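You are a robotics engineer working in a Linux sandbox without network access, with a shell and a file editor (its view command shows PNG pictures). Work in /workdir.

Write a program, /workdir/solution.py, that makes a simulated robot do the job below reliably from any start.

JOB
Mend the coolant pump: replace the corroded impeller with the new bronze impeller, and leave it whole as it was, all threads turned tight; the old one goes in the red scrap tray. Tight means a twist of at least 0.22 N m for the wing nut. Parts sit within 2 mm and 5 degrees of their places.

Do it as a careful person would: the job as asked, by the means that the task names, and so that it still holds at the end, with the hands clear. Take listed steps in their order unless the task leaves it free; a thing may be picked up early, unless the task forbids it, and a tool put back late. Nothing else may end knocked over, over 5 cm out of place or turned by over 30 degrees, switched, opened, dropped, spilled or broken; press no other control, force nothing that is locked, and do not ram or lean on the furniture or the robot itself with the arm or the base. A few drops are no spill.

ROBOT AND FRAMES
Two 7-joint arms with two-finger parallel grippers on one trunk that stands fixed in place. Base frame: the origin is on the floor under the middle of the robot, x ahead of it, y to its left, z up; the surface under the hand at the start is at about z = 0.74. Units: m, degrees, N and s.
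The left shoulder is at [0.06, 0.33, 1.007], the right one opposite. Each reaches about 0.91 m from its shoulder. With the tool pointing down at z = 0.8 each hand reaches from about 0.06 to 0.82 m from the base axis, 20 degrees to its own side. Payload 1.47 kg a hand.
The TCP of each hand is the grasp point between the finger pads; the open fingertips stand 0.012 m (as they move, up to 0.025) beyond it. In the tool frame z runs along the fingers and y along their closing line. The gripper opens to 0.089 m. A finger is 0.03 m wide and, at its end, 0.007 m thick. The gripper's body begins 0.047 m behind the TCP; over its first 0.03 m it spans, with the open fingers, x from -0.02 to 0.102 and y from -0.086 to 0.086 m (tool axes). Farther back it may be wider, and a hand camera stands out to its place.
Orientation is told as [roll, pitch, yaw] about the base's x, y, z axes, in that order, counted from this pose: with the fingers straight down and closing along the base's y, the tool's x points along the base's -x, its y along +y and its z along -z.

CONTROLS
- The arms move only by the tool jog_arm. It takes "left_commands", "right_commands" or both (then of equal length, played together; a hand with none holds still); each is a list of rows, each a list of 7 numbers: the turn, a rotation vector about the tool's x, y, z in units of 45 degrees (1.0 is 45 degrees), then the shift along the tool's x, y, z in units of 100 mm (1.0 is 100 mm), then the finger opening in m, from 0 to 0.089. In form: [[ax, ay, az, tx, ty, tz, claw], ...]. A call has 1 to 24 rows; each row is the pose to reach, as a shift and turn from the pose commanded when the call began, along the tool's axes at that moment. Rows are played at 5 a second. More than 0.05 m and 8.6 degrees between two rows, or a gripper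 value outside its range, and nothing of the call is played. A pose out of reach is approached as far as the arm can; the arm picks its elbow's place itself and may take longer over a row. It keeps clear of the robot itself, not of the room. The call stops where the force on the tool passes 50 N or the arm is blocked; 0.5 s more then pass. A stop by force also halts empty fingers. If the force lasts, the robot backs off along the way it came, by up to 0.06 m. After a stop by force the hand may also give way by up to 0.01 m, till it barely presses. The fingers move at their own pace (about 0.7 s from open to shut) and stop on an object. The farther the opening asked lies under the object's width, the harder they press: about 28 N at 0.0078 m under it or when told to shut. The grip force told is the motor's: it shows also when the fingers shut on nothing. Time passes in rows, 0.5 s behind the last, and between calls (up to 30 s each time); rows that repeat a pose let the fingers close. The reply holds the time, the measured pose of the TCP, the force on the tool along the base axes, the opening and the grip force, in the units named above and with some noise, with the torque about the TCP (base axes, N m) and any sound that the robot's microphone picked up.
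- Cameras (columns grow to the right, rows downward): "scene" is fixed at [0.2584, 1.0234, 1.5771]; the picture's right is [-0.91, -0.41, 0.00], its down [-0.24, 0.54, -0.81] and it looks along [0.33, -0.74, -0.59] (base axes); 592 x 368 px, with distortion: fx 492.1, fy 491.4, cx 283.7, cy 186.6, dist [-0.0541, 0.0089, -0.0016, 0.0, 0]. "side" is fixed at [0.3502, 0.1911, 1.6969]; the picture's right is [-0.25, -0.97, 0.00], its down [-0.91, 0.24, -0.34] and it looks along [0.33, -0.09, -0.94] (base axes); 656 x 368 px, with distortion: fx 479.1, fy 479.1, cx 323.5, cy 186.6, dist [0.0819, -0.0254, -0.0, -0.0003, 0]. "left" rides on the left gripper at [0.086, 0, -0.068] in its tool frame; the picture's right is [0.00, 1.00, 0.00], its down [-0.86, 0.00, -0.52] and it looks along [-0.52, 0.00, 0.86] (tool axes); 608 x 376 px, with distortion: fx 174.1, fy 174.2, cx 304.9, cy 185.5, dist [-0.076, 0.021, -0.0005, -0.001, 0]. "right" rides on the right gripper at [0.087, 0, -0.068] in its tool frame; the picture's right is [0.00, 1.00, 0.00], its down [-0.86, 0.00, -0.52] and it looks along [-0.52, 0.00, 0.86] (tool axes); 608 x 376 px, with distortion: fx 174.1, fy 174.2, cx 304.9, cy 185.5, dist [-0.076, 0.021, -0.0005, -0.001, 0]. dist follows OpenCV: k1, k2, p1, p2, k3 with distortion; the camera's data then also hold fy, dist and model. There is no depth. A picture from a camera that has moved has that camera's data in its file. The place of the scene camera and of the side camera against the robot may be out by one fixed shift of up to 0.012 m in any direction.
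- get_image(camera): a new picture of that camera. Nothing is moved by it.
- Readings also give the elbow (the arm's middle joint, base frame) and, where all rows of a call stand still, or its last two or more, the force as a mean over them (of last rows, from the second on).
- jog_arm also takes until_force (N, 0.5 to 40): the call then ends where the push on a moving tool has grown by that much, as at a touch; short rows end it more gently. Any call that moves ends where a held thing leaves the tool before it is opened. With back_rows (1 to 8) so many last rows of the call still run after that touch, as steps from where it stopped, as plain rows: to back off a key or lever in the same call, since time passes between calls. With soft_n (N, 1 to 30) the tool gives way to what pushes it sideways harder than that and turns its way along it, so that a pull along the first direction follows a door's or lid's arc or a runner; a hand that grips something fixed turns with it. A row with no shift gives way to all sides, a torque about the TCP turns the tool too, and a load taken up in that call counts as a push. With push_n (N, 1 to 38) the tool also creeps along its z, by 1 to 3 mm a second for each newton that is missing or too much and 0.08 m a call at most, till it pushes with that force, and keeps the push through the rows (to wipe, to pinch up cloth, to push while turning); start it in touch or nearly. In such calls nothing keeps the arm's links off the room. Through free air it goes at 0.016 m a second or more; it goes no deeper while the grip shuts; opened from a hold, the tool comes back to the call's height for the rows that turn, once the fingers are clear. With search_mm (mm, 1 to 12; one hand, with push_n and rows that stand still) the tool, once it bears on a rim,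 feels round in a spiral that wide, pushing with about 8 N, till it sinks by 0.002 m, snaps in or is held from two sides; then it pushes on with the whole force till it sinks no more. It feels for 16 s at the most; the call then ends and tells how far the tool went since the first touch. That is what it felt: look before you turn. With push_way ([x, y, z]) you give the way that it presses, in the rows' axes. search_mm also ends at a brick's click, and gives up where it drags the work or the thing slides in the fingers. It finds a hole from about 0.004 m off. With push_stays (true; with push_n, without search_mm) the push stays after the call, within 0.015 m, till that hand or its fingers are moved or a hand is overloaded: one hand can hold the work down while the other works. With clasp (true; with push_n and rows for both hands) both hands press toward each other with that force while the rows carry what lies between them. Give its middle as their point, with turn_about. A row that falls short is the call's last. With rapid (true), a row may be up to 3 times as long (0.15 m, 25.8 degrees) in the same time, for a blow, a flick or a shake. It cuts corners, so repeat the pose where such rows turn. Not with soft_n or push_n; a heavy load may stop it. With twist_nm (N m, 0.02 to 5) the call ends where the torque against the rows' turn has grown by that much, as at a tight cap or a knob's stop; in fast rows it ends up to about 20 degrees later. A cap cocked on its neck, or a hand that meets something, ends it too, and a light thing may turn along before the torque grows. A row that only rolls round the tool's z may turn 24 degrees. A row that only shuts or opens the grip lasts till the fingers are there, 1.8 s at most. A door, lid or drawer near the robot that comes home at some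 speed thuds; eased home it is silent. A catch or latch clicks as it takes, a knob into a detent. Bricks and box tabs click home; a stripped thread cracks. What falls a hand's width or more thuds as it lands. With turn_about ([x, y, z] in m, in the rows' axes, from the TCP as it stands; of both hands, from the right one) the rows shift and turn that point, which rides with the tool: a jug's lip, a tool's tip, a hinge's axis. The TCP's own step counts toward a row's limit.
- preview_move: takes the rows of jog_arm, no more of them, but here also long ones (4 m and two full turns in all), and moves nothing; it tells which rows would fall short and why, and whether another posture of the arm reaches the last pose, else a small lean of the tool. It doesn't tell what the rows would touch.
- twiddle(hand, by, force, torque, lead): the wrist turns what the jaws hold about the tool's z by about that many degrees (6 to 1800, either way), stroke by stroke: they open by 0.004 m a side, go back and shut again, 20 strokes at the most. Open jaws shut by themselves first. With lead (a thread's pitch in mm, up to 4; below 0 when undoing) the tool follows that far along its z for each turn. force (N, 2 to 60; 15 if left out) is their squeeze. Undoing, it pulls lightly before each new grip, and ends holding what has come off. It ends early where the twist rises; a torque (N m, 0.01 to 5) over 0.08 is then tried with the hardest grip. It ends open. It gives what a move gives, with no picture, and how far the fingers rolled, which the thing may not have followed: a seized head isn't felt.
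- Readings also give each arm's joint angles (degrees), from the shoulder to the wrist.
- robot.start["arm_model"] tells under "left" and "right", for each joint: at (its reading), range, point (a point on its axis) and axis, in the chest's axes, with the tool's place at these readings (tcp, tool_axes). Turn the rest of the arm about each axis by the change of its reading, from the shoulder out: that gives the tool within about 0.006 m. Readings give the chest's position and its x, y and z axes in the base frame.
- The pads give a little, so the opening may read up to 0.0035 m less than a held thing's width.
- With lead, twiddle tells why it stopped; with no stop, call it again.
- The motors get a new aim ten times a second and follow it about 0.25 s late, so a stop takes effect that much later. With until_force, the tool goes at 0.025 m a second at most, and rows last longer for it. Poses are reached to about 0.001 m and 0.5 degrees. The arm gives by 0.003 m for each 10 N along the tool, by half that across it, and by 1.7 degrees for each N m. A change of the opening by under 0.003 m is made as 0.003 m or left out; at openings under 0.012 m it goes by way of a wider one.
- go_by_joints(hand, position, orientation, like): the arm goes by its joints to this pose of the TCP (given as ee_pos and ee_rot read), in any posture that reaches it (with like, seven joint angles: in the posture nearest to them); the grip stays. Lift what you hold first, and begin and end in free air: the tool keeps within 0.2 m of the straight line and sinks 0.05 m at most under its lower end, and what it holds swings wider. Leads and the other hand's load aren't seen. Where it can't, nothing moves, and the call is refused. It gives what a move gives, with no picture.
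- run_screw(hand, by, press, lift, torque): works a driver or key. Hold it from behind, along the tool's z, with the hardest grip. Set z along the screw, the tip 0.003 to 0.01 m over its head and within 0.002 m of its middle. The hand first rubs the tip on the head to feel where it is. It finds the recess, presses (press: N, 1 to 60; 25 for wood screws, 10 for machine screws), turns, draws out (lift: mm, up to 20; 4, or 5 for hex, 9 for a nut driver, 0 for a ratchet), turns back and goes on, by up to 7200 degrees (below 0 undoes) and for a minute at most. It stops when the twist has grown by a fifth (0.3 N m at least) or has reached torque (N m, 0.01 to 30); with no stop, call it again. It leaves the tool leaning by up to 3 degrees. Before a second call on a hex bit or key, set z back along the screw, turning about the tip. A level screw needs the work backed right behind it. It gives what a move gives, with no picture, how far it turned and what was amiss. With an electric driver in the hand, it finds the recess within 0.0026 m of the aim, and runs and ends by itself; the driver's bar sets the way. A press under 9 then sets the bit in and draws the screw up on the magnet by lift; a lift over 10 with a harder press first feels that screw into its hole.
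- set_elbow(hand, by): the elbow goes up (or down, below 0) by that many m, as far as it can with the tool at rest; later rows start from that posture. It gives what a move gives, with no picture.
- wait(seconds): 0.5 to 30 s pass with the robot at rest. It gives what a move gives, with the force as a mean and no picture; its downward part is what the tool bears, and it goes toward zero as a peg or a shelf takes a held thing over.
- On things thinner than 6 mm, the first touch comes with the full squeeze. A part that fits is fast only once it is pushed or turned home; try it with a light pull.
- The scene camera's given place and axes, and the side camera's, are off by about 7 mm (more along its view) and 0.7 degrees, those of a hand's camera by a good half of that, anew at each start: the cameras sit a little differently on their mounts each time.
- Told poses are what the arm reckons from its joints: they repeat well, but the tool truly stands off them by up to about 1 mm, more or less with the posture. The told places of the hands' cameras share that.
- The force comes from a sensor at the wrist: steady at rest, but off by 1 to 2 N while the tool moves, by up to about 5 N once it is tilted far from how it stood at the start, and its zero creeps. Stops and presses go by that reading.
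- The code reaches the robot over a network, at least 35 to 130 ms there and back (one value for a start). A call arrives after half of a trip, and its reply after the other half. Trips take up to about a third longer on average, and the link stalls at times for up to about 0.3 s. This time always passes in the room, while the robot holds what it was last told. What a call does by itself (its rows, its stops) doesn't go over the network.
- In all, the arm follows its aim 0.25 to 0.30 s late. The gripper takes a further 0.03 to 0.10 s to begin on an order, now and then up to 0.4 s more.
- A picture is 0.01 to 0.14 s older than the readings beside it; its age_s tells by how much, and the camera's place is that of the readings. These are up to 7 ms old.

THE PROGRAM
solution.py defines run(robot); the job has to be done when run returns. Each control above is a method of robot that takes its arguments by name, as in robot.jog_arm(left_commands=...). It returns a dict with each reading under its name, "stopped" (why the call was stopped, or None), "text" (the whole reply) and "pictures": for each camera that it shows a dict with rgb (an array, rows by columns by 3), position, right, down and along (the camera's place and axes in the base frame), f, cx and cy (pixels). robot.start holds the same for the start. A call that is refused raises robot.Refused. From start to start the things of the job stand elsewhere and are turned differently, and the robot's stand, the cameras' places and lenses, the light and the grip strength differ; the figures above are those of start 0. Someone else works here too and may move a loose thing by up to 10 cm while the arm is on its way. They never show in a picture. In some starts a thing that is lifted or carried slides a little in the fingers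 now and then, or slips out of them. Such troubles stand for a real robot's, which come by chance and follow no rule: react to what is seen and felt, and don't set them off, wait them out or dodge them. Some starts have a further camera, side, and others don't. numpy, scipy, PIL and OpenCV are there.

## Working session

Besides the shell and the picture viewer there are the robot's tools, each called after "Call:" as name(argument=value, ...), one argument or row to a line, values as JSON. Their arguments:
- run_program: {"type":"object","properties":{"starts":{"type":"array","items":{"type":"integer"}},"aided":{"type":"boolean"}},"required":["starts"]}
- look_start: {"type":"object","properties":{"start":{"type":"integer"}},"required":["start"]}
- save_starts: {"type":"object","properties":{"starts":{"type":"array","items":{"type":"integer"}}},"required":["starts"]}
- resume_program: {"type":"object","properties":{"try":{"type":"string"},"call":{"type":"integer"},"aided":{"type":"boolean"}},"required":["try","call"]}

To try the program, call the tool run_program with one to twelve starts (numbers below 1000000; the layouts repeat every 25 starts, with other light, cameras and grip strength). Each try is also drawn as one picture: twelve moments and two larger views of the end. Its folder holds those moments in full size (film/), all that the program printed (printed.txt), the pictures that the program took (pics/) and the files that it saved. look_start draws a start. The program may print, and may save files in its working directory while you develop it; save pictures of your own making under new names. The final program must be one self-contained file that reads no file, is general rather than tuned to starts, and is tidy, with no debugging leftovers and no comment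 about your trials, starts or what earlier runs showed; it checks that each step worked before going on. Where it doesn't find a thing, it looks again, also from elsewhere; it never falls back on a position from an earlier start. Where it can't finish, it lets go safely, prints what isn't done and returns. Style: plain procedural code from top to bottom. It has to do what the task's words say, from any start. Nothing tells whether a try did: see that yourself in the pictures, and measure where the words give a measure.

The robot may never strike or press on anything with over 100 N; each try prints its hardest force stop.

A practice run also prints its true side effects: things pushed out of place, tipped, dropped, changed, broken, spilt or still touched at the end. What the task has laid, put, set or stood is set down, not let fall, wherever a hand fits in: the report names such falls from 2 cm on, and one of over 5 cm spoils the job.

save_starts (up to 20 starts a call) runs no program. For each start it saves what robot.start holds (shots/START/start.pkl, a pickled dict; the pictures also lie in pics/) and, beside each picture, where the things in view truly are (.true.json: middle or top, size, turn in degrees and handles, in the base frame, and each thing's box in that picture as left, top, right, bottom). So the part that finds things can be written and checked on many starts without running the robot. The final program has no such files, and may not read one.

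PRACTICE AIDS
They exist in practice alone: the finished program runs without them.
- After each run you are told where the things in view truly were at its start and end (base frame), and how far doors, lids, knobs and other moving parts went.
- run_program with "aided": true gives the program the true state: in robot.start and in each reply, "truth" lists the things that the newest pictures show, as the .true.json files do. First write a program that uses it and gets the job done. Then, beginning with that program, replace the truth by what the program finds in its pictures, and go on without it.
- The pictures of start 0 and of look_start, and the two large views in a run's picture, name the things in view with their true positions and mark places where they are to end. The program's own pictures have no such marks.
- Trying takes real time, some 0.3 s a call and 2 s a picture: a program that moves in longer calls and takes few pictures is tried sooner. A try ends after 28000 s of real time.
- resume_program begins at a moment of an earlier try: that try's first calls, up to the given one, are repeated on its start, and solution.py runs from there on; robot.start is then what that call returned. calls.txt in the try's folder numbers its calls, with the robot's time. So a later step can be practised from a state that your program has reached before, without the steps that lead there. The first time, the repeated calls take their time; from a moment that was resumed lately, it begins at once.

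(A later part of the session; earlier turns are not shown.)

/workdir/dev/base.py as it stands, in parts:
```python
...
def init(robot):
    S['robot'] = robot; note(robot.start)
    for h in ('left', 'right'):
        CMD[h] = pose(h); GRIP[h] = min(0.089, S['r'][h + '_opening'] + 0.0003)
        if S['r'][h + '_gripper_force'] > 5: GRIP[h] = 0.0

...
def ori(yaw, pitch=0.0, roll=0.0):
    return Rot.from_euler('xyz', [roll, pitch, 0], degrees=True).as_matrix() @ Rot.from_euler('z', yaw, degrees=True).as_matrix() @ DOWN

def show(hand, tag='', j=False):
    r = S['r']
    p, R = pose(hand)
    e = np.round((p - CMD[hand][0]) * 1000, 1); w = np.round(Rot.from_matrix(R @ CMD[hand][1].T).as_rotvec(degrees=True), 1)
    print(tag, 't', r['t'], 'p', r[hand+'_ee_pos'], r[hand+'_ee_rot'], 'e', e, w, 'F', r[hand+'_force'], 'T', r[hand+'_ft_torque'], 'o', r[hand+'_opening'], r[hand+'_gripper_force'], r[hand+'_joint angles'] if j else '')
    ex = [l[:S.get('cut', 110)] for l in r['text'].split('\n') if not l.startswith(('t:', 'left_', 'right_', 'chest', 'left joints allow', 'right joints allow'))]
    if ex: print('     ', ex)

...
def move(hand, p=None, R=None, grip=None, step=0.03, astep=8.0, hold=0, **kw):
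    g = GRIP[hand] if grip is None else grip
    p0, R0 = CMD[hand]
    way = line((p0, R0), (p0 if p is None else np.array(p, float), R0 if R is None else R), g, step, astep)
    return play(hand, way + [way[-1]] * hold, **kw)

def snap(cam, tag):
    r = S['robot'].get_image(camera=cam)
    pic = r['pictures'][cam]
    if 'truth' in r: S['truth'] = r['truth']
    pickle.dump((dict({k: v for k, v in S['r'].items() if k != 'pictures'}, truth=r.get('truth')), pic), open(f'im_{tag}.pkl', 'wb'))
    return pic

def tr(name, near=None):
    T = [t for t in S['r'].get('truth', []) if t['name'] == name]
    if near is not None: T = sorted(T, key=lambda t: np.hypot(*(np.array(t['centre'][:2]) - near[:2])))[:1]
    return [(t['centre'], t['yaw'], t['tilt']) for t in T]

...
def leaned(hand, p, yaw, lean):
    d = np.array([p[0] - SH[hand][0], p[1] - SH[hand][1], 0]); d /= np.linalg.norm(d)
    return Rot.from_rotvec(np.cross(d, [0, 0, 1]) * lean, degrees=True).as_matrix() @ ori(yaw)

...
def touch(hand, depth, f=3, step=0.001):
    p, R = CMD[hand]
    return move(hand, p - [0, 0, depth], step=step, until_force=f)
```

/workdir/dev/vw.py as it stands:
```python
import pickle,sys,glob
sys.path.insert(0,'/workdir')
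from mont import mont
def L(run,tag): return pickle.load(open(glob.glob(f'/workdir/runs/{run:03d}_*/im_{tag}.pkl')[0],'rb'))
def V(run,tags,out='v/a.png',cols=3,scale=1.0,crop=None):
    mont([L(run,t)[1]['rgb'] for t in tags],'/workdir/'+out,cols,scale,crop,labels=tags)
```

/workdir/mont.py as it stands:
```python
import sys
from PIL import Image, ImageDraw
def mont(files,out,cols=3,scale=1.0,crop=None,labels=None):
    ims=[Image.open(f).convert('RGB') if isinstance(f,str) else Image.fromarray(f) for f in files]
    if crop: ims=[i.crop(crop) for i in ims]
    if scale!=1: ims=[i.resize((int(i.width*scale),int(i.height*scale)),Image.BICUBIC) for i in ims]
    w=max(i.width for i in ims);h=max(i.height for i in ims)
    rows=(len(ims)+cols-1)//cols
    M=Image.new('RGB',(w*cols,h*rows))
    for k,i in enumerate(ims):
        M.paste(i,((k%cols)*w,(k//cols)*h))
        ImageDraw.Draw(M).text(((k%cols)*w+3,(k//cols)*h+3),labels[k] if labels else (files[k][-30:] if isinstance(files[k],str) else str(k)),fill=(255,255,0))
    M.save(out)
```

Call:
run_program(
  starts=[5],
  aided=true,
)

```text
start 5: the program ran to its end; ended at 293 s after 79 calls; force stops 0; side effects: none; picture: runs/009_start5/film.png
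truly, at the start (base frame, m): bronze impeller middle [0.706, 0.14, 0.754], turned -150.0 degrees; pump cover middle [0.672, -0.02, 0.824], turned -90.0 degrees; wing nut middle [0.726, -0.02, 0.822], turned -90.0 degrees; wing nut middle [0.627, 0.037, 0.822], turned -90.0 degrees; wing nut middle [0.627, -0.077, 0.822], turned -90.0 degrees; corroded impeller middle [0.66, -0.02, 0.797], turned -90.0 degrees; scrap top [0.681, -0.258, 0.744], turned -78.0 degrees
truly, at the end (base frame, m): bronze impeller middle [0.706, 0.14, 0.754], turned -150.0 degrees; pump cover middle [0.672, -0.02, 0.824], turned -90.0 degrees; wing nut middle [0.503, -0.118, 0.75], turned -91.0 degrees; wing nut middle [0.5, -0.05, 0.75], turned -104.0 degrees; wing nut middle [0.5, 0.02, 0.75], turned -97.0 degrees; corroded impeller middle [0.66, -0.02, 0.797], turned -90.0 degrees; scrap top [0.681, -0.258, 0.744], turned -78.0 degrees; red scrap tray middle [0.681, -0.258, 0.755], turned -78.0 degrees
7 154.3 [([0.627, 0.037, 0.827], -101.0, 0)] None
8 159.7 [([0.627, 0.037, 0.827], 79.0, 0)] None
9 165.2 [([0.627, 0.037, 0.828], -101.0, 0)] None
10 171.0 [([0.627, 0.037, 0.829], 84.0, 0)] None
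11 176.5 [([0.627, 0.037, 0.829], -101.0, 0)] None
12 182.1 [([0.627, 0.038, 0.829], 82.0, 0)] None
13 187.5 [([0.627, 0.037, 0.829], -103.0, 0)] None
grip t 188.8 p [0.6266, 0.0363, 0.8478] [-0.1, 0.0, 90.1] e [-0.4 -0.7 -0.8] [ 0.  -0.1  0.1] F [0.2, -0.4, 0.7] T [0.08, 0.03, 0.0] o 0.0155 28.1 
lift t 190.6 p [0.6268, 0.0374, 0.8684] [-0.1, 0.0, 90.1] e [-0.2  0.4 -0.2] [ 0.  -0.1  0.1] F [0.0, -0.4, 0.7] T [0.09, 0.01, -0.01] o 0.0155 27.3 
[([0.627, 0.038, 0.85], -104.0, 0)]
set t 196.7 p [0.5001, -0.0506, 0.7687] [-0.1, 0.0, 90.1] e [0. 0. 0.] [0. 0. 0.] F [0.1, -0.2, 1.1] T [0.06, -0.01, 0.0] o 0.0155 28.0 
      ['stopped in row 6 (right hand): the force on the tool changed by as much as was asked; the commanded pose now l']
[([0.5, -0.05, 0.75], -104.0, 0)]
lean 0.0
down t 202.7 p [0.6262, -0.0769, 0.8402] [0.2, 0.1, 90.0] e [-0.8  0.1 -0.3] [-0.1  0.2 -0. ] F [0.1, -0.4, 1.1] T [0.08, 0.01, -0.01] o 0.0465 0.1 [62.3, 51.2, -55.0, 84.5, 43.7, 67.5, 90.2]
0 208.4 [([0.627, -0.077, 0.822], 78.0, 0)] None
1 213.9 [([0.627, -0.077, 0.823], -102.0, 0)] None
2 219.7 [([0.627, -0.077, 0.824], 82.0, 0)] None
3 225.3 [([0.627, -0.077, 0.824], -99.0, 0)] None
4 230.7 [([0.627, -0.077, 0.825], 77.0, 0)] None
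5 236.2 [([0.627, -0.077, 0.825], -101.0, 0)] None
6 241.9 [([0.627, -0.077, 0.826], 81.0, 0)] None
7 247.3 [([0.627, -0.077, 0.827], -103.0, 0)] None
8 253.2 [([0.627, -0.077, 0.827], 84.0, 0)] None
9 258.8 [([0.627, -0.077, 0.828], -95.0, 0)] None
10 264.2 [([0.627, -0.077, 0.829], 76.0, 0)] None
11 269.6 [([0.627, -0.077, 0.829], -101.0, 0)] None
12 275.1 [([0.627, -0.077, 0.829], 81.0, 0)] None
13 280.9 [([0.627, -0.077, 0.829], -97.0, 0)] None
grip t 282.1 p [0.6265, -0.0765, 0.8483] [-0.1, -0.1, 89.9] e [-0.5  0.5 -0.3] [ 0.1 -0.1 -0.1] F [0.6, -1.0, 0.9] T [0.1, 0.06, -0.01] o 0.016 28.3 
lift t 283.9 p [0.6267, -0.0765, 0.8683] [-0.1, -0.2, 89.9] e [-0.3  0.5 -0.3] [ 0.2 -0.1 -0.1] F [0.3, -0.7, 0.6] T [0.12, 0.05, -0.01] o 0.016 27.6 
[([0.627, -0.077, 0.849], -96.0, 0)]
set t 289.9 p [0.4999, 0.0201, 0.7689] [0.1, 0.2, 89.9] e [0. 0. 0.] [0. 0. 0.] F [0.2, -0.2, 1.0] T [0.05, 0.04, 0.0] o 0.016 28.4 
      ['stopped in row 6 (right hand): the force on the tool changed by as much as was asked; the commanded pose now l']
[([0.5, 0.02, 0.75], -97.0, 0)]
```

```bash
cd /workdir; cat runs/009*/printed.txt | cut -c1-250 | head -22
```

```text
lean 6.5
down t 14.5 p [0.7237, -0.0208, 0.8409] [-5.8, -2.7, 90.1] e [-0.4  0.1  0.5] [-0.   0.1 -0. ] F [0.0, 0.0, 0.6] T [0.0, 0.01, 0.0] o 0.0465 0.0 [42.7, 67.1, -45.5, 45.9, 43.6, 72.8, 100.9]
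0 20.1 [([0.726, -0.02, 0.822], 81.0, 0)] None
1 25.5 [([0.726, -0.02, 0.823], -103.0, 0)] None
2 31.2 [([0.726, -0.02, 0.824], 81.0, 0)] None
3 37.0 [([0.726, -0.02, 0.824], -96.0, 0)] None
4 42.4 [([0.726, -0.02, 0.825], 81.0, 0)] None
5 48.2 [([0.726, -0.02, 0.825], -100.0, 0)] None
6 54.2 [([0.726, -0.02, 0.826], 84.0, 0)] None
7 59.7 [([0.726, -0.02, 0.827], -100.0, 0)] None
8 65.4 [([0.726, -0.02, 0.827], 75.0, 0)] None
9 71.0 [([0.726, -0.02, 0.828], -100.0, 0)] None
10 76.4 [([0.726, -0.02, 0.829], 79.0, 0)] None
11 81.8 [([0.726, -0.02, 0.829], -100.0, 0)] None
12 87.7 [([0.726, -0.02, 0.829], 84.0, 0)] None
13 93.8 [([0.726, -0.02, 0.829], -90.0, 0)] None
grip t 95.1 p [0.7241, -0.0211, 0.8486] [-5.5, -2.8, 90.1] e [ 0.  -0.2  0.1] [ 0.1  0.4 -0. ] F [-2.3, -0.4, 0.7] T [0.03, 0.11, 0.01] o 0.016 27.9 
lift t 96.9 p [0.7241, -0.0211, 0.8687] [-5.7, -2.8, 90.1] e [ 0.  -0.2  0.2] [ 0.1  0.2 -0. ] F [0.3, -0.4, 0.2] T [0.06, 0.06, 0.01] o 0.016 27.8 
[([0.727, -0.02, 0.85], -91.0, 0)]
set t 103.4 p [0.5006, -0.12, 0.7696] [-5.9, -2.8, 90.1] e [0. 0. 0.] [0. 0. 0.] F [0.1, -0.2, 0.9] T [0.03, 0.0, 0.01] o 0.016 27.8 
      ['stopped in row 5 (right hand): the force on the tool changed by as much as was asked; the commanded pose now l']
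[([0.503, -0.118, 0.75], -91.0, 0)]
```

```bash
cd /workdir; cat > dev/e7.py <<'E'
def run(robot):
    init(robot)
    h = 'right'; c = np.array([0.66, -0.02, 0])
    move(h, [0.6, -0.02, 0.90], ori(0))
    move(h, [0.47, -0.05, 0.82], ori(0)); snap(h, 'nuts')
    move(h, [0.55, -0.05, 0.80], ori(0)); snap(h, 'nuts2')
    move(h, [0.55, -0.05, 0.90], ori(0))
    move(h, c + [0, 0, 0.89], ori(0), grip=0.065); snap(h, 'c0')
    move(h, c + [0, 0, 0.845], step=0.015)
    move(h, grip=0.0); show(h, 'grip'); snap(h, 'c1')
    move(h, c + [0, 0, 0.865], step=0.003, until_force=15); show(h, 'lift'); print(tr('pump cover')); snap(h, 'c2')
    move(h, c + [0, 0, 0.89], step=0.01); snap(h, 'c3')
    move(h, [0.47, -0.22, 0.89]); snap(h, 'c4')
    move(h, [0.47, -0.22, 0.79]); touch(h, 0.02); show(h, 'set'); print(tr('pump cover'))
    move(h, grip=0.065); move(h, [0.47, -0.22, 0.83]); snap(h, 'c5'); move(h, [0.47, -0.22, 0.89]); print(tr('pump cover'))
    move(h, c + [0, 0, 0.89], grip=0.04); snap(h, 'o0')
    move(h, c + [0, 0, 0.86]); snap(h, 'o1')
    move(h, c + [0, 0, 0.828], step=0.004, until_force=4); show(h)
    move(h, grip=0.0); show(h, 'grip'); snap(h, 'o2')
    move(h, c + [0, 0, 0.87], step=0.003, until_force=20); show(h, 'lift'); print(tr('corroded impeller')); snap(h, 'o3')
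    move(h, [0.681,-0.258,0.87]); move(h, [0.681,-0.258,0.80]); touch(h, 0.02); show(h, 'set'); move(h, grip=0.04); move(h, [0.681,-0.258,0.86]); snap(h, 'o4')
    move(h, c + [0, 0, 0.87]); snap(h, 's0')
    move(h, c + [0.05, 0, 0.86], leaned(h, c, 0, 3)); snap(h, 's1')
    move(h, c + [0, 0, 0.86], ori(-60)); snap(h, 's2')
    move(h, c + [0, 0, 0.86], ori(-120)); snap(h, 's3')
    move(h, c + [0, 0, 0.86], ori(0), grip=0.0)
    move(h, c + [0, 0, 0.845]); touch(h, 0.025); show(h, 'shaft')
    move(h, c + [0, 0, 0.86]); move(h, c + [-0.033, -0.057, 0.86]); touch(h, 0.025); show(h, 'stud')
    move(h, c + [-0.033, -0.057, 0.86]);  move(h, c + [-0.05, 0, 0.86]); touch(h, 0.04); show(h, 'rim')
    move(h, c + [-0.05, 0, 0.87])
E
cat dev/base.py dev/e7.py > solution.py
```

```text
(no output)
```

Call:
resume_program(
  try="runs/009_start5",
  call=79,
  aided=true,
)

```text
start 5: the program ran to its end; ended at 360 s after 57 calls; force stops 0; side effects: none; picture: runs/010_start5/film.png
truly, at the start (base frame, m): bronze impeller middle [0.706, 0.14, 0.754], turned -150.0 degrees; pump cover middle [0.672, -0.02, 0.824], turned -90.0 degrees; wing nut middle [0.726, -0.02, 0.822], turned -90.0 degrees; wing nut middle [0.627, 0.037, 0.822], turned -90.0 degrees; wing nut middle [0.627, -0.077, 0.822], turned -90.0 degrees; corroded impeller middle [0.66, -0.02, 0.797], turned -90.0 degrees; scrap top [0.681, -0.258, 0.744], turned -78.0 degrees
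truly, at the end (base frame, m): bronze impeller middle [0.706, 0.14, 0.754], turned -150.0 degrees; pump cover middle [0.672, -0.02, 0.824], turned -90.0 degrees; wing nut middle [0.503, -0.118, 0.75], turned -91.0 degrees; wing nut middle [0.5, -0.05, 0.75], turned -104.0 degrees; wing nut middle [0.5, 0.02, 0.75], turned -97.0 degrees; corroded impeller middle [0.66, -0.02, 0.797], turned -90.0 degrees; scrap top [0.681, -0.258, 0.744], turned -78.0 degrees; red scrap tray middle [0.681, -0.258, 0.755], turned -78.0 degrees; leaflet middle [0.989, -0.078, 0.873], turned -92.0 degrees
grip t 303.9 p [0.6228, -0.0305, 0.8917] [0.2, 0.1, 0.1] e [0.  0.  0.2] [0. 0. 0.] F [0.3, -0.5, 0.9] T [0.08, 0.05, -0.01] o 0.0 23.0 
lift t 304.9 p [0.6235, -0.0284, 0.8888] [0.2, 0.1, 0.6] e [0. 0. 0.] [0. 0. 0.] F [0.1, -0.5, 0.9] T [0.1, 0.02, -0.01] o 0.0 23.2 
      ['right hand out of reach, approached as far as the arm can: row 2 (row 2: joint 7 at its end (1 is at the shoul']
[([0.672, -0.02, 0.824], -90.0, 0)]
set t 314.6 p [0.4704, -0.2209, 0.7699] [0.2, 0.1, 0.6] e [ 0.4 -0.9 -0.1] [-0.   0.1  0.1] F [0.4, -0.4, 1.1] T [0.07, 0.06, -0.01] o 0.0 22.6 
[([0.672, -0.02, 0.824], -90.0, 0)]
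[([0.672, -0.02, 0.824], -90.0, 0)]
 t 323.2 p [0.6436, -0.0362, 0.8814] [0.2, 0.1, 1.1] e [0. 0. 0.] [0. 0. 0.] F [0.0, -0.5, 1.0] T [0.09, -0.01, -0.01] o 0.04 0.0 
      ['right hand out of reach, approached as far as the arm can: row 3 (row 3: joint 7 at its end (1 is at the shoul']
grip t 324.4 p [0.6436, -0.0362, 0.8813] [0.2, 0.1, 1.1] e [ 0.   0.  -0.1] [0. 0. 0.] F [0.2, -0.7, 1.0] T [0.12, 0.02, 0.0] o 0.0 21.5 
lift t 325.5 p [0.6439, -0.0339, 0.8803] [0.2, 0.1, 1.6] e [0. 0. 0.] [0. 0. 0.] F [0.2, -0.6, 1.0] T [0.1, 0.02, 0.0] o 0.0 20.8 
      ['right hand out of reach, approached as far as the arm can: row 2 (row 2: joint 7 at its end (1 is at the shoul']
[([0.66, -0.02, 0.797], -90.0, 0)]
set t 333.9 p [0.6808, -0.2581, 0.7796] [0.2, 0.1, 1.5] e [-0.2 -0.1 -0.4] [-0.  -0.  -0.1] F [-0.1, -0.6, 1.0] T [0.11, -0.01, 0.0] o 0.0 21.5 
shaft t 344.8 p [0.6606, -0.0409, 0.8678] [0.6, -0.2, 2.1] e [0. 0. 0.] [0. 0. 0.] F [0.2, -0.6, 1.0] T [0.08, 0.04, 0.0] o 0.0 22.9 
      ['stopped in row 3 (right hand): the force on the tool changed by as much as was asked; the commanded pose now l']
stud t 350.1 p [0.6267, -0.0764, 0.8492] [0.6, -0.3, 2.0] e [0. 0. 0.] [0. 0. 0.] F [0.6, -0.6, 1.5] T [0.1, 0.08, -0.01] o 0.0 22.6 
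      ['stopped in row 14 (right hand): the force on the tool changed by as much as was asked; the commanded pose now ']
rim t 358.8 p [0.6098, -0.02, 0.836] [0.4, -0.2, 2.1] e [0. 0. 0.] [0. 0. 0.] F [0.1, -0.6, 1.3] T [0.09, 0.03, 0.0] o 0.0 22.8 
      ['stopped in row 4 (right hand): the force on the tool changed by as much as was asked; the commanded pose now l']
```

```bash
cd /workdir; cd dev; python3 -c "
from vw import *
V(10,['nuts2','c1','c3','c5','o1','o3','s0','s1','s2'],'v/b.png',cols=3,scale=2.2,crop=(165,70,445,280))
"
```

```text
(no output)
```

View /workdir/v/b.png

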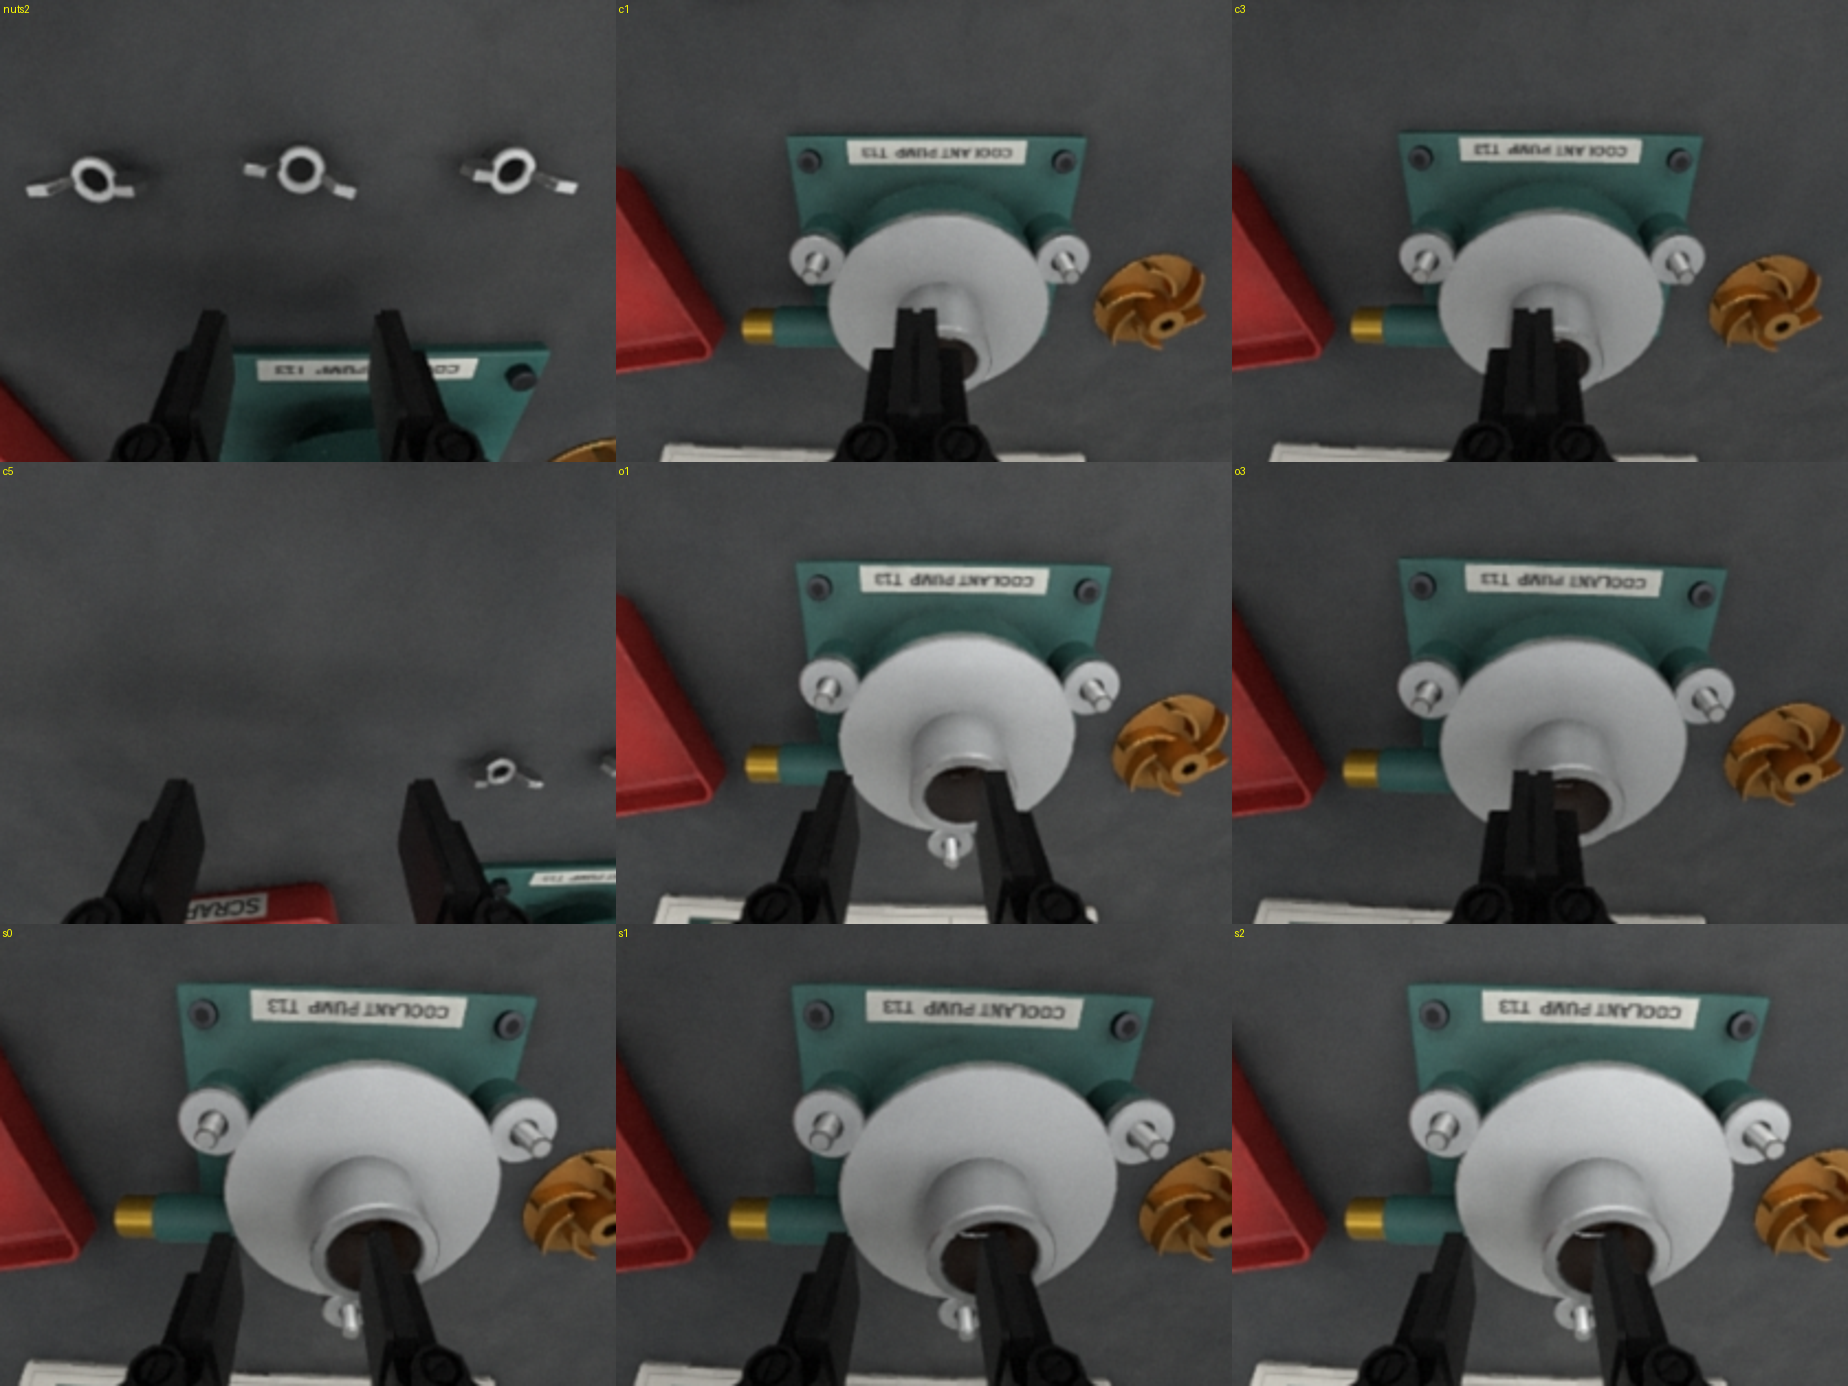

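```bash
cd /workdir; cat > dev/base.py <<'E'
import pickle, time
import numpy as np
import cv2
from scipy.spatial.transform import Rotation as Rot

DOWN = np.diag([-1.0, 1.0, -1.0])
SH = {'left': np.array([0.06, 0.33, 1.007]), 'right': np.array([0.06, -0.33, 1.007])}
SIDE = {'left': 1, 'right': -1}
TIP = 0.025
S = {}
CMD = {}
GRIP = {}
np.set_printoptions(precision=4, suppress=True, linewidth=200)

def note(r):
    S['r'] = r
    return r

def init(robot):
    S['robot'] = robot; note(robot.start)
    for h in ('left', 'right'):
        CMD[h] = here(h); GRIP[h] = min(0.089, S['r'][h + '_opening'] + 0.0003)
        if S['r'][h + '_gripper_force'] > 5: GRIP[h] = 0.0

def pose(hand):
    r = S['r']
    return np.array(r[hand + '_ee_pos']), Rot.from_euler('xyz', r[hand + '_ee_rot'], degrees=True).as_matrix() @ DOWN

def azimuth(hand, p):
    return np.degrees(np.arctan2(p[1] - SH[hand][1], p[0] - SH[hand][0]))

def frame(q):
    R = Rot.from_rotvec([q[4], q[5], 0], degrees=True).as_matrix() @ Rot.from_euler('z', q[3], degrees=True).as_matrix() @ DOWN
    return q[:3] - TIP * R[:, 2], R

def here(hand):
    p, R = pose(hand)
    ax = np.cross([0, 0, -1], R[:, 2]); s = np.linalg.norm(ax)
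    lean = ax * (np.degrees(np.arcsin(s)) / s if s > 1e-9 else 0)
    Y = Rot.from_rotvec(-lean, degrees=True).as_matrix() @ R @ DOWN
    yaw = np.degrees(np.arctan2(Y[1, 0], Y[0, 0]))
    guess = azimuth(hand, p) + SIDE[hand] * (S['r'][hand + '_joint angles'][6] + 180)
    yaw += 360 * np.round((guess - yaw) / 360)
    return np.array([*(p + TIP * R[:, 2]), yaw, lean[0], lean[1]])

def show(hand, tag='', j=False):
    r = S['r']
    q = here(hand); e = q - CMD[hand]
    print(tag, 't', r['t'], np.round(q[:3], 4), np.round(q[3:], 1), 'e', np.round(e[:3] * 1000, 1), 'F', r[hand+'_force'], 'T', r[hand+'_ft_torque'], 'o', r[hand+'_opening'], r[hand+'_gripper_force'], r[hand+'_joint angles'] if j else '')
    ex = [l[:S.get('cut', 70)] for l in r['text'].split('\n') if not l.startswith(('t:', 'left_', 'right_', 'chest', 'left joints allow', 'right joints allow'))]
    if ex: print('     ', ex)

def play(hand, way, **kw):
    for i in range(0, len(way), 24):
        part = way[i:i + 24]
        p0, R0 = frame(CMD[hand])
        rows = []
        for q, g in part:
            p, R = frame(q)
            rows.append([*map(float, Rot.from_matrix(R0.T @ R).as_rotvec(degrees=True) / 45), *map(float, R0.T @ (p - p0) * 10), float(g)])
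        r = note(S['robot'].jog_arm(**{hand + '_commands': rows}, **kw))
        CMD[hand] = part[-1][0].copy(); GRIP[hand] = part[-1][1]
        if r['stopped'] or 'out of reach' in r['text']:
            if not r['stopped']: print('SHORT', r['text'][r['text'].find('out of reach'):][:200])
            CMD[hand] = here(hand)
            return r
    return r

def line(a, b, g, step=0.03, astep=8.0):
    n = int(max(1, np.ceil(np.linalg.norm(b[:3] - a[:3]) / step), np.ceil(np.linalg.norm(b[3:] - a[3:]) / astep)))
    return [(a + (b - a) * k / n, g) for k in range(1, n + 1)]

def move(hand, p=None, yaw=None, lean=None, grip=None, step=0.03, astep=8.0, hold=0, **kw):
    g = GRIP[hand] if grip is None else grip
    q = CMD[hand].copy()
    if p is not None: q[:3] = p
    if yaw is not None: q[3] = yaw
    if lean is not None: q[4:] = lean
    way = line(CMD[hand], q, g, step, astep)
    if astep > 8: kw['rapid'] = True
    return play(hand, way + [way[-1]] * hold, **kw)

def snap(cam, tag):
    r = S['robot'].get_image(camera=cam)
    pic = r['pictures'][cam]
    pickle.dump((dict({k: v for k, v in S['r'].items() if k != 'pictures'}, truth=r.get('truth')), pic), open(f'im_{tag}.pkl', 'wb'))
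    S['r']['truth'] = r.get('truth') or []
    return pic

def tr(name, near=None):
    T = [t for t in S['r'].get('truth', []) if t['name'] == name]
    if near is not None: T = sorted(T, key=lambda t: np.hypot(*(np.array(t['centre'][:2]) - near[:2])))[:1]
    return [(t['centre'], t['yaw'], t['tilt']) for t in T]

def stretch(hand, q):
    p, R = frame(q)
    v = p - 0.247 * R[:, 2] - SH[hand]
    a = v @ R[:, 2]
    return np.hypot(a, np.sqrt(v @ v - a * a) - 0.076)

def need_lean(hand, tip):
    a = np.radians(azimuth(hand, tip))
    for lean in np.arange(0, 30, 0.5):
        v = lean * np.array([np.sin(a), -np.cos(a)])
        if stretch(hand, np.array([*tip, 0, *v])) < 0.638: break
    return v

def touch(hand, depth, f=3, step=0.001):
    return move(hand, CMD[hand][:3] - [0, 0, depth], step=step, until_force=f)
E
cat > dev/e7.py <<'E'
def run(robot):
    init(robot)
    h = 'right'; c = np.array([0.66, -0.02, 0])
    move(h, [0.6, -0.02, 0.88], 0, astep=20)
    move(h, c + [0, 0, 0.865], grip=0.065); snap(h, 'c0')
    move(h, c + [0, 0, 0.820], step=0.015)
    move(h, grip=0.0); show(h, 'grip'); snap(h, 'c1')
    move(h, c + [0, 0, 0.842], step=0.003, until_force=15); show(h, 'lift'); snap(h, 'c2'); print(tr('pump cover')); 
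    move(h, c + [0, 0, 0.865], step=0.01); snap(h, 'c3')
    move(h, [0.47, -0.22, 0.865], -20); snap(h, 'c4')
    move(h, [0.47, -0.22, 0.765]); touch(h, 0.02); show(h, 'set'); print(tr('pump cover'))
    move(h, grip=0.065); move(h, [0.47, -0.22, 0.805]); snap(h, 'c5'); move(h, [0.47, -0.22, 0.865]); print(tr('pump cover'))
    move(h, c + [0, 0, 0.865], 0, grip=0.04); snap(h, 'o0')
    move(h, c + [0, 0, 0.835]); snap(h, 'o1')
    move(h, c + [0, 0, 0.79], step=0.004, until_force=4); show(h, 'vanes')
    move(h, CMD[h][:3] + [0,0,0.002])
    move(h, grip=0.0); show(h, 'grip'); snap(h, 'o2')
    move(h, c + [0, 0, 0.845], step=0.003, until_force=20); show(h, 'lift'); snap(h, 'o3'); print(tr('corroded impeller')); 
    move(h, [0.681,-0.258,0.845], -15); move(h, [0.681,-0.258,0.775]); touch(h, 0.02); show(h, 'set'); move(h, grip=0.04); move(h, [0.681,-0.258,0.845]); snap(h, 'o4')
    move(h, c + [0, 0, 0.845], 0); snap(h, 's0')
    move(h, c + [0.04, 0.02, 0.835], 0, need_lean(h, c + [0.04, 0.02, 0.835])); snap(h, 's1')
    move(h, c + [0, 0, 0.835], -60, (0,0)); snap(h, 's2')
    move(h, c + [0, 0, 0.835], -120); snap(h, 's3')
    move(h, c + [0, 0, 0.835], 0, grip=0.0)
    move(h, c + [0, 0, 0.82]); touch(h, 0.024); show(h, 'shaft')
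    move(h, c + [0, 0, 0.835]);  move(h, c + [-0.05, 0, 0.835]); move(h, c + [-0.05, 0, 0.815]); touch(h, 0.02); show(h, 'rim')
    move(h, c + [-0.05, 0, 0.845])
E
cat dev/base.py dev/e7.py > solution.py
```

```text
(no output)
```

Call:
resume_program(
  try="runs/009_start5",
  call=79,
  aided=true,
)

```text
start 5: the program ran to its end; ended at 362 s after 50 calls; force stops 0; side effects: none; picture: runs/011_start5/film.png
truly, at the start (base frame, m): bronze impeller middle [0.706, 0.14, 0.754], turned -150.0 degrees; pump cover middle [0.672, -0.02, 0.824], turned -90.0 degrees; wing nut middle [0.726, -0.02, 0.822], turned -90.0 degrees; wing nut middle [0.627, 0.037, 0.822], turned -90.0 degrees; wing nut middle [0.627, -0.077, 0.822], turned -90.0 degrees; corroded impeller middle [0.66, -0.02, 0.797], turned -90.0 degrees; scrap top [0.681, -0.258, 0.744], turned -78.0 degrees
truly, at the end (base frame, m): bronze impeller middle [0.706, 0.14, 0.754], turned -150.0 degrees; pump cover middle [0.482, -0.224, 0.76], turned -110.0 degrees; wing nut middle [0.503, -0.118, 0.75], turned -91.0 degrees; wing nut middle [0.5, -0.05, 0.75], turned -104.0 degrees; wing nut middle [0.5, 0.02, 0.75], turned -97.0 degrees; corroded impeller middle [0.682, -0.258, 0.758], turned -105.0 degrees; scrap top [0.681, -0.258, 0.744], turned -78.0 degrees; red scrap tray middle [0.681, -0.258, 0.755], turned -78.0 degrees; leaflet middle [0.989, -0.078, 0.873], turned -92.0 degrees
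grip t 300.6 [ 0.6593 -0.0202  0.8197] [ 0.2 -0.1  0.2] e [-0.7 -0.2 -0.3] F [-0.2, -1.1, 1.0] T [0.24, 0.04, 0.02] o 0.044 27.4 
lift t 302.9 [ 0.6601 -0.0202  0.8416] [ 0.2 -0.1  0.2] e [ 0.1 -0.2 -0.4] F [0.0, -0.5, -2.1] T [0.09, 0.01, -0.01] o 0.044 28.4 
[([0.672, -0.02, 0.846], -90.0, 0)]
set t 311.5 [ 0.4699 -0.2201  0.7562] [-20.1  -0.1   0. ] e [0. 0. 0.] F [0.2, -0.6, -1.5] T [0.1, 0.03, -0.02] o 0.044 28.1 
      ['stopped in row 12 (right hand): the force on the tool changed by as mu']
[([0.482, -0.224, 0.76], -110.0, 0)]
[([0.482, -0.224, 0.76], -110.0, 0)]
vanes t 321.8 [ 0.6593 -0.0193  0.7963] [ 0.1 -0.1  0.2] e [0. 0. 0.] F [0.3, -0.6, 1.7] T [0.11, 0.05, 0.0] o 0.0395 0.0 
      ['stopped in row 12 (right hand): the force on the tool changed by as mu']
grip t 323.6 [ 0.6594 -0.02    0.7983] [ 0.  -0.2  0.2] e [ 0.1 -0.6  0. ] F [0.1, -2.2, 1.2] T [0.08, 0.02, -0.01] o 0.024 27.9 
lift t 327.5 [ 0.6601 -0.0203  0.8446] [ 0.1 -0.1  0.2] e [ 0.1 -0.3 -0.4] F [0.1, -0.3, -1.8] T [0.06, 0.01, -0.02] o 0.024 28.0 
[([0.661, -0.02, 0.844], -90.0, 0)]
set t 335.5 [ 0.6811 -0.258   0.7593] [-14.8  -0.    0.2] e [0. 0. 0.] F [-0.1, -0.4, -1.4] T [0.08, -0.04, 0.0] o 0.024 27.8 
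      ['stopped in row 19 (right hand): the force on the tool changed by as mu']
shaft t 353.8 [ 0.6608 -0.0195  0.8094] [-0.1  0.2 -0.1] e [0. 0. 0.] F [0.0, -0.6, 1.5] T [0.07, 0.05, 0.0] o 0.0 20.5 
      ['stopped in row 15 (right hand): the force on the tool changed by as mu']
rim t 360.7 [ 0.6095 -0.0205  0.8024] [-0.1  0.1 -0.1] e [0. 0. 0.] F [0.0, -0.6, 1.4] T [0.09, 0.03, -0.01] o 0.0 19.6 
      ['stopped in row 17 (right hand): the force on the tool changed by as mu']
```

```bash
cd /workdir; cd dev; python3 -c "
from vw import *
V(11,['c1','c2','c4','c5','o1','o3','s0','s1','s2'],'v/b.png',cols=3,scale=2.2,crop=(165,70,445,280))
"
```

```text
(no output)
```

View /workdir/v/b.png

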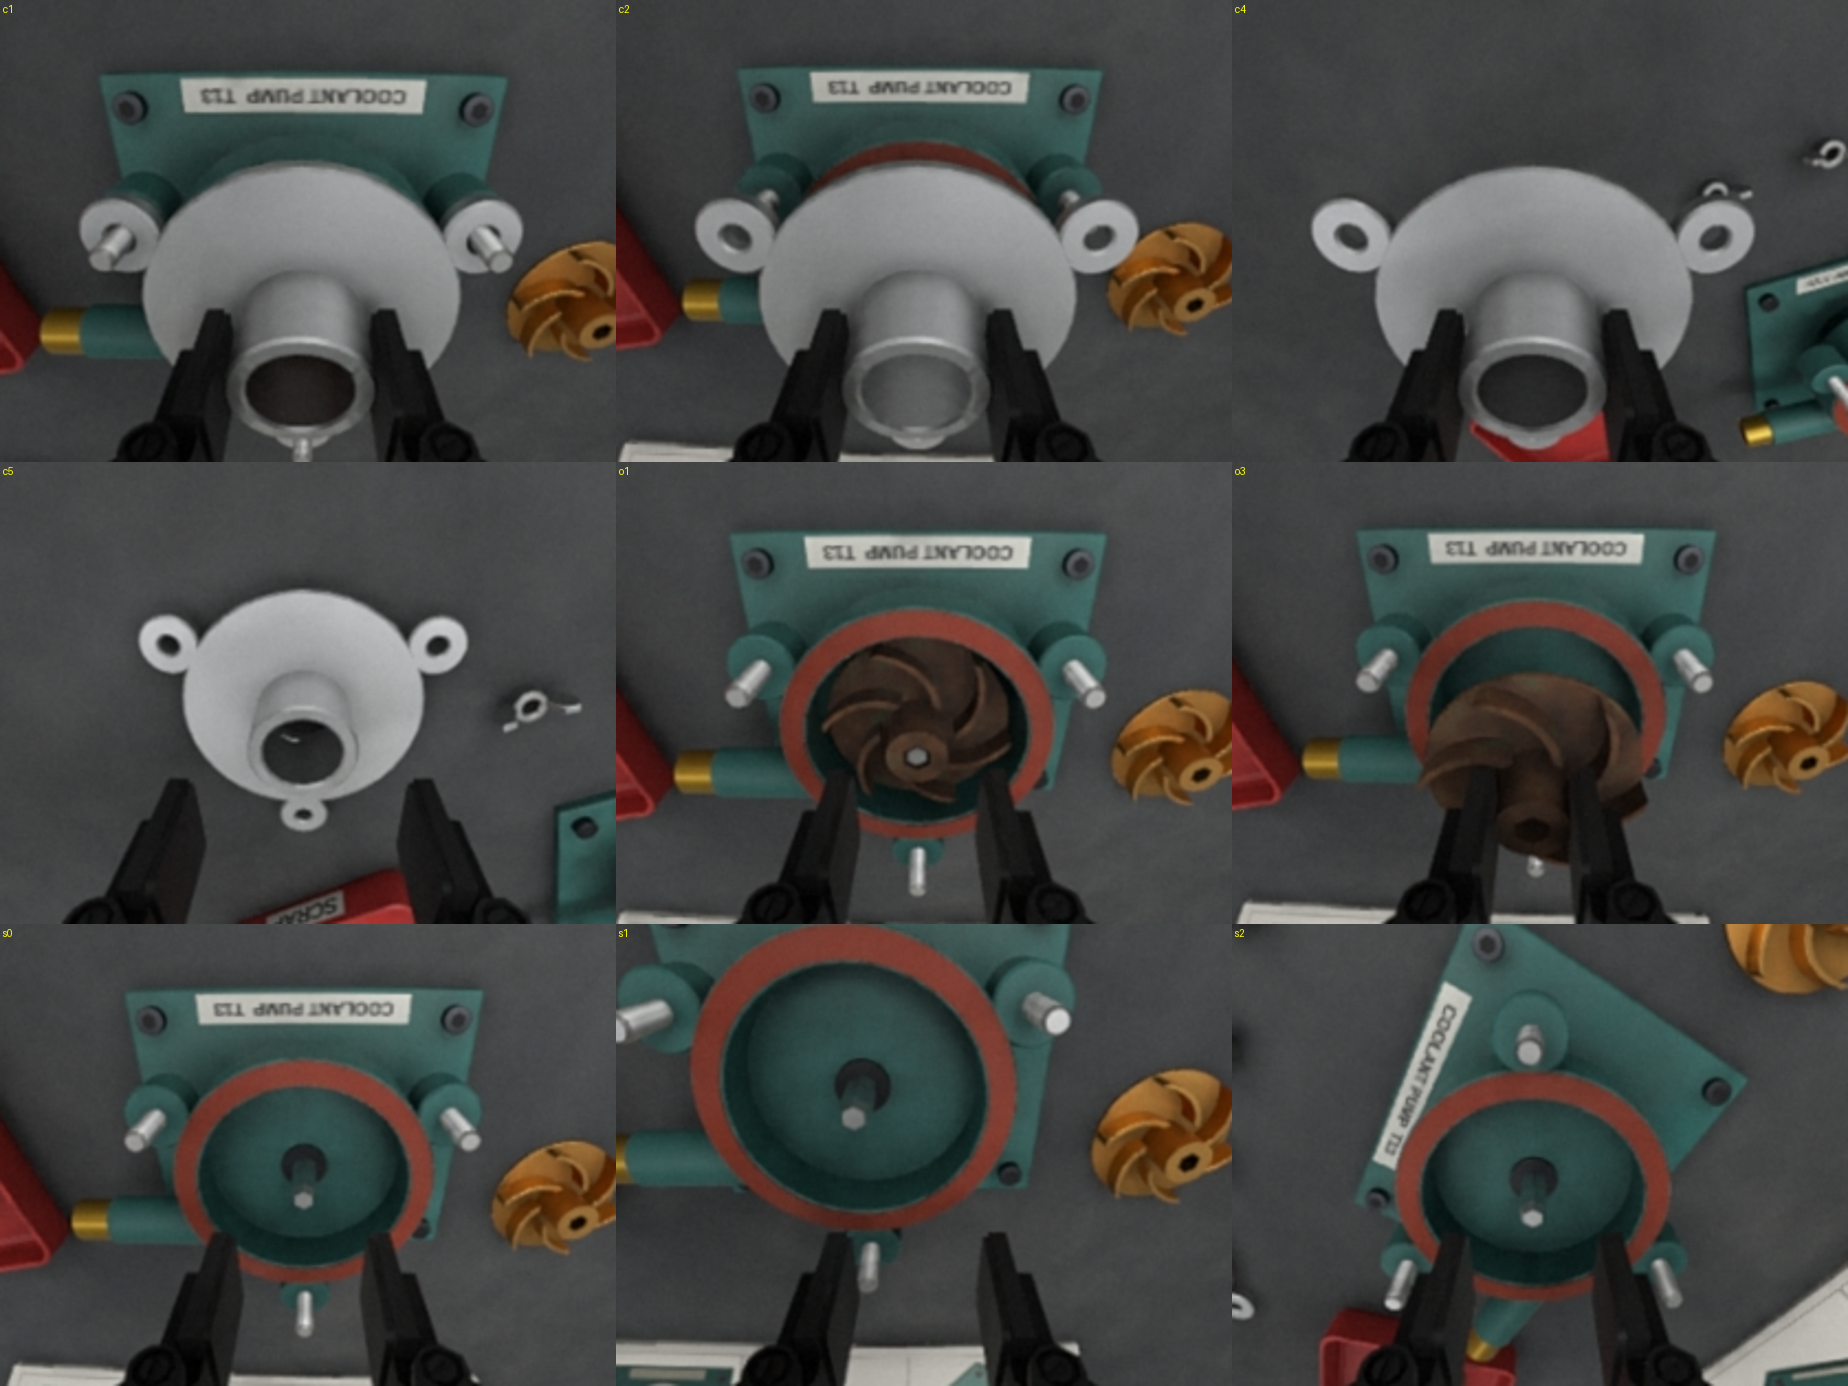

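```bash
cd /workdir; cat > dev/e8.py <<'E'
def run(robot):
    init(robot)
    T = robot.start['truth']
    g = lambda n: np.array([t for t in T if t['name'] == n][0]['centre'])
    c = g('pump cover') - [0.0115, 0, 0]; c[2] = 0
    h, o = ('left', 'right') if c[1] > 0 else ('right', 'left')
    move(o, [0.30, SIDE[o] * 0.40, 1.0], azimuth(o, [0.3, SIDE[o] * 0.4]) + SIDE[o] * 40, astep=20)
    az = azimuth(h, c)
    move(h, [*c[:2], 0.92], az + SIDE[h] * 25, step=0.045)
    for k, phi in enumerate((25, 115, 205, 295)):
        move(h, c + [0, 0, 0.862], az + SIDE[h] * phi, astep=23, hold=2); snap(h, f'p{k}')
    move(h, c + [0, 0, 0.862], az + SIDE[h] * 25, astep=23, grip=0.0, hold=2); snap(h, f'p4')
    move(h, c + [0, 0, 0.850]); touch(h, 0.012, 3, 0.0007); show(h, 'tube')
    move(h, c + [0, 0, 0.90], grip=0.046)
    b = g('bronze impeller'); b[2] = 0
    if h == 'right':
        move(h, [0.30, -0.40, 1.0], azimuth(h, [0.3, -0.4]) - 40, astep=20, step=0.045); h = 'left'
    ln = need_lean(h, b + [0, 0, 0.86])
    move(h, b + [0, 0, 0.90], azimuth(h, b) + 25, ln, step=0.045, grip=0.046, hold=2); snap(h, 'b0')
    move(h, b + [0, 0, 0.86], hold=2); snap(h, 'b1')
E
cat dev/base.py dev/e8.py > solution.py
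```

```text
(no output)
```

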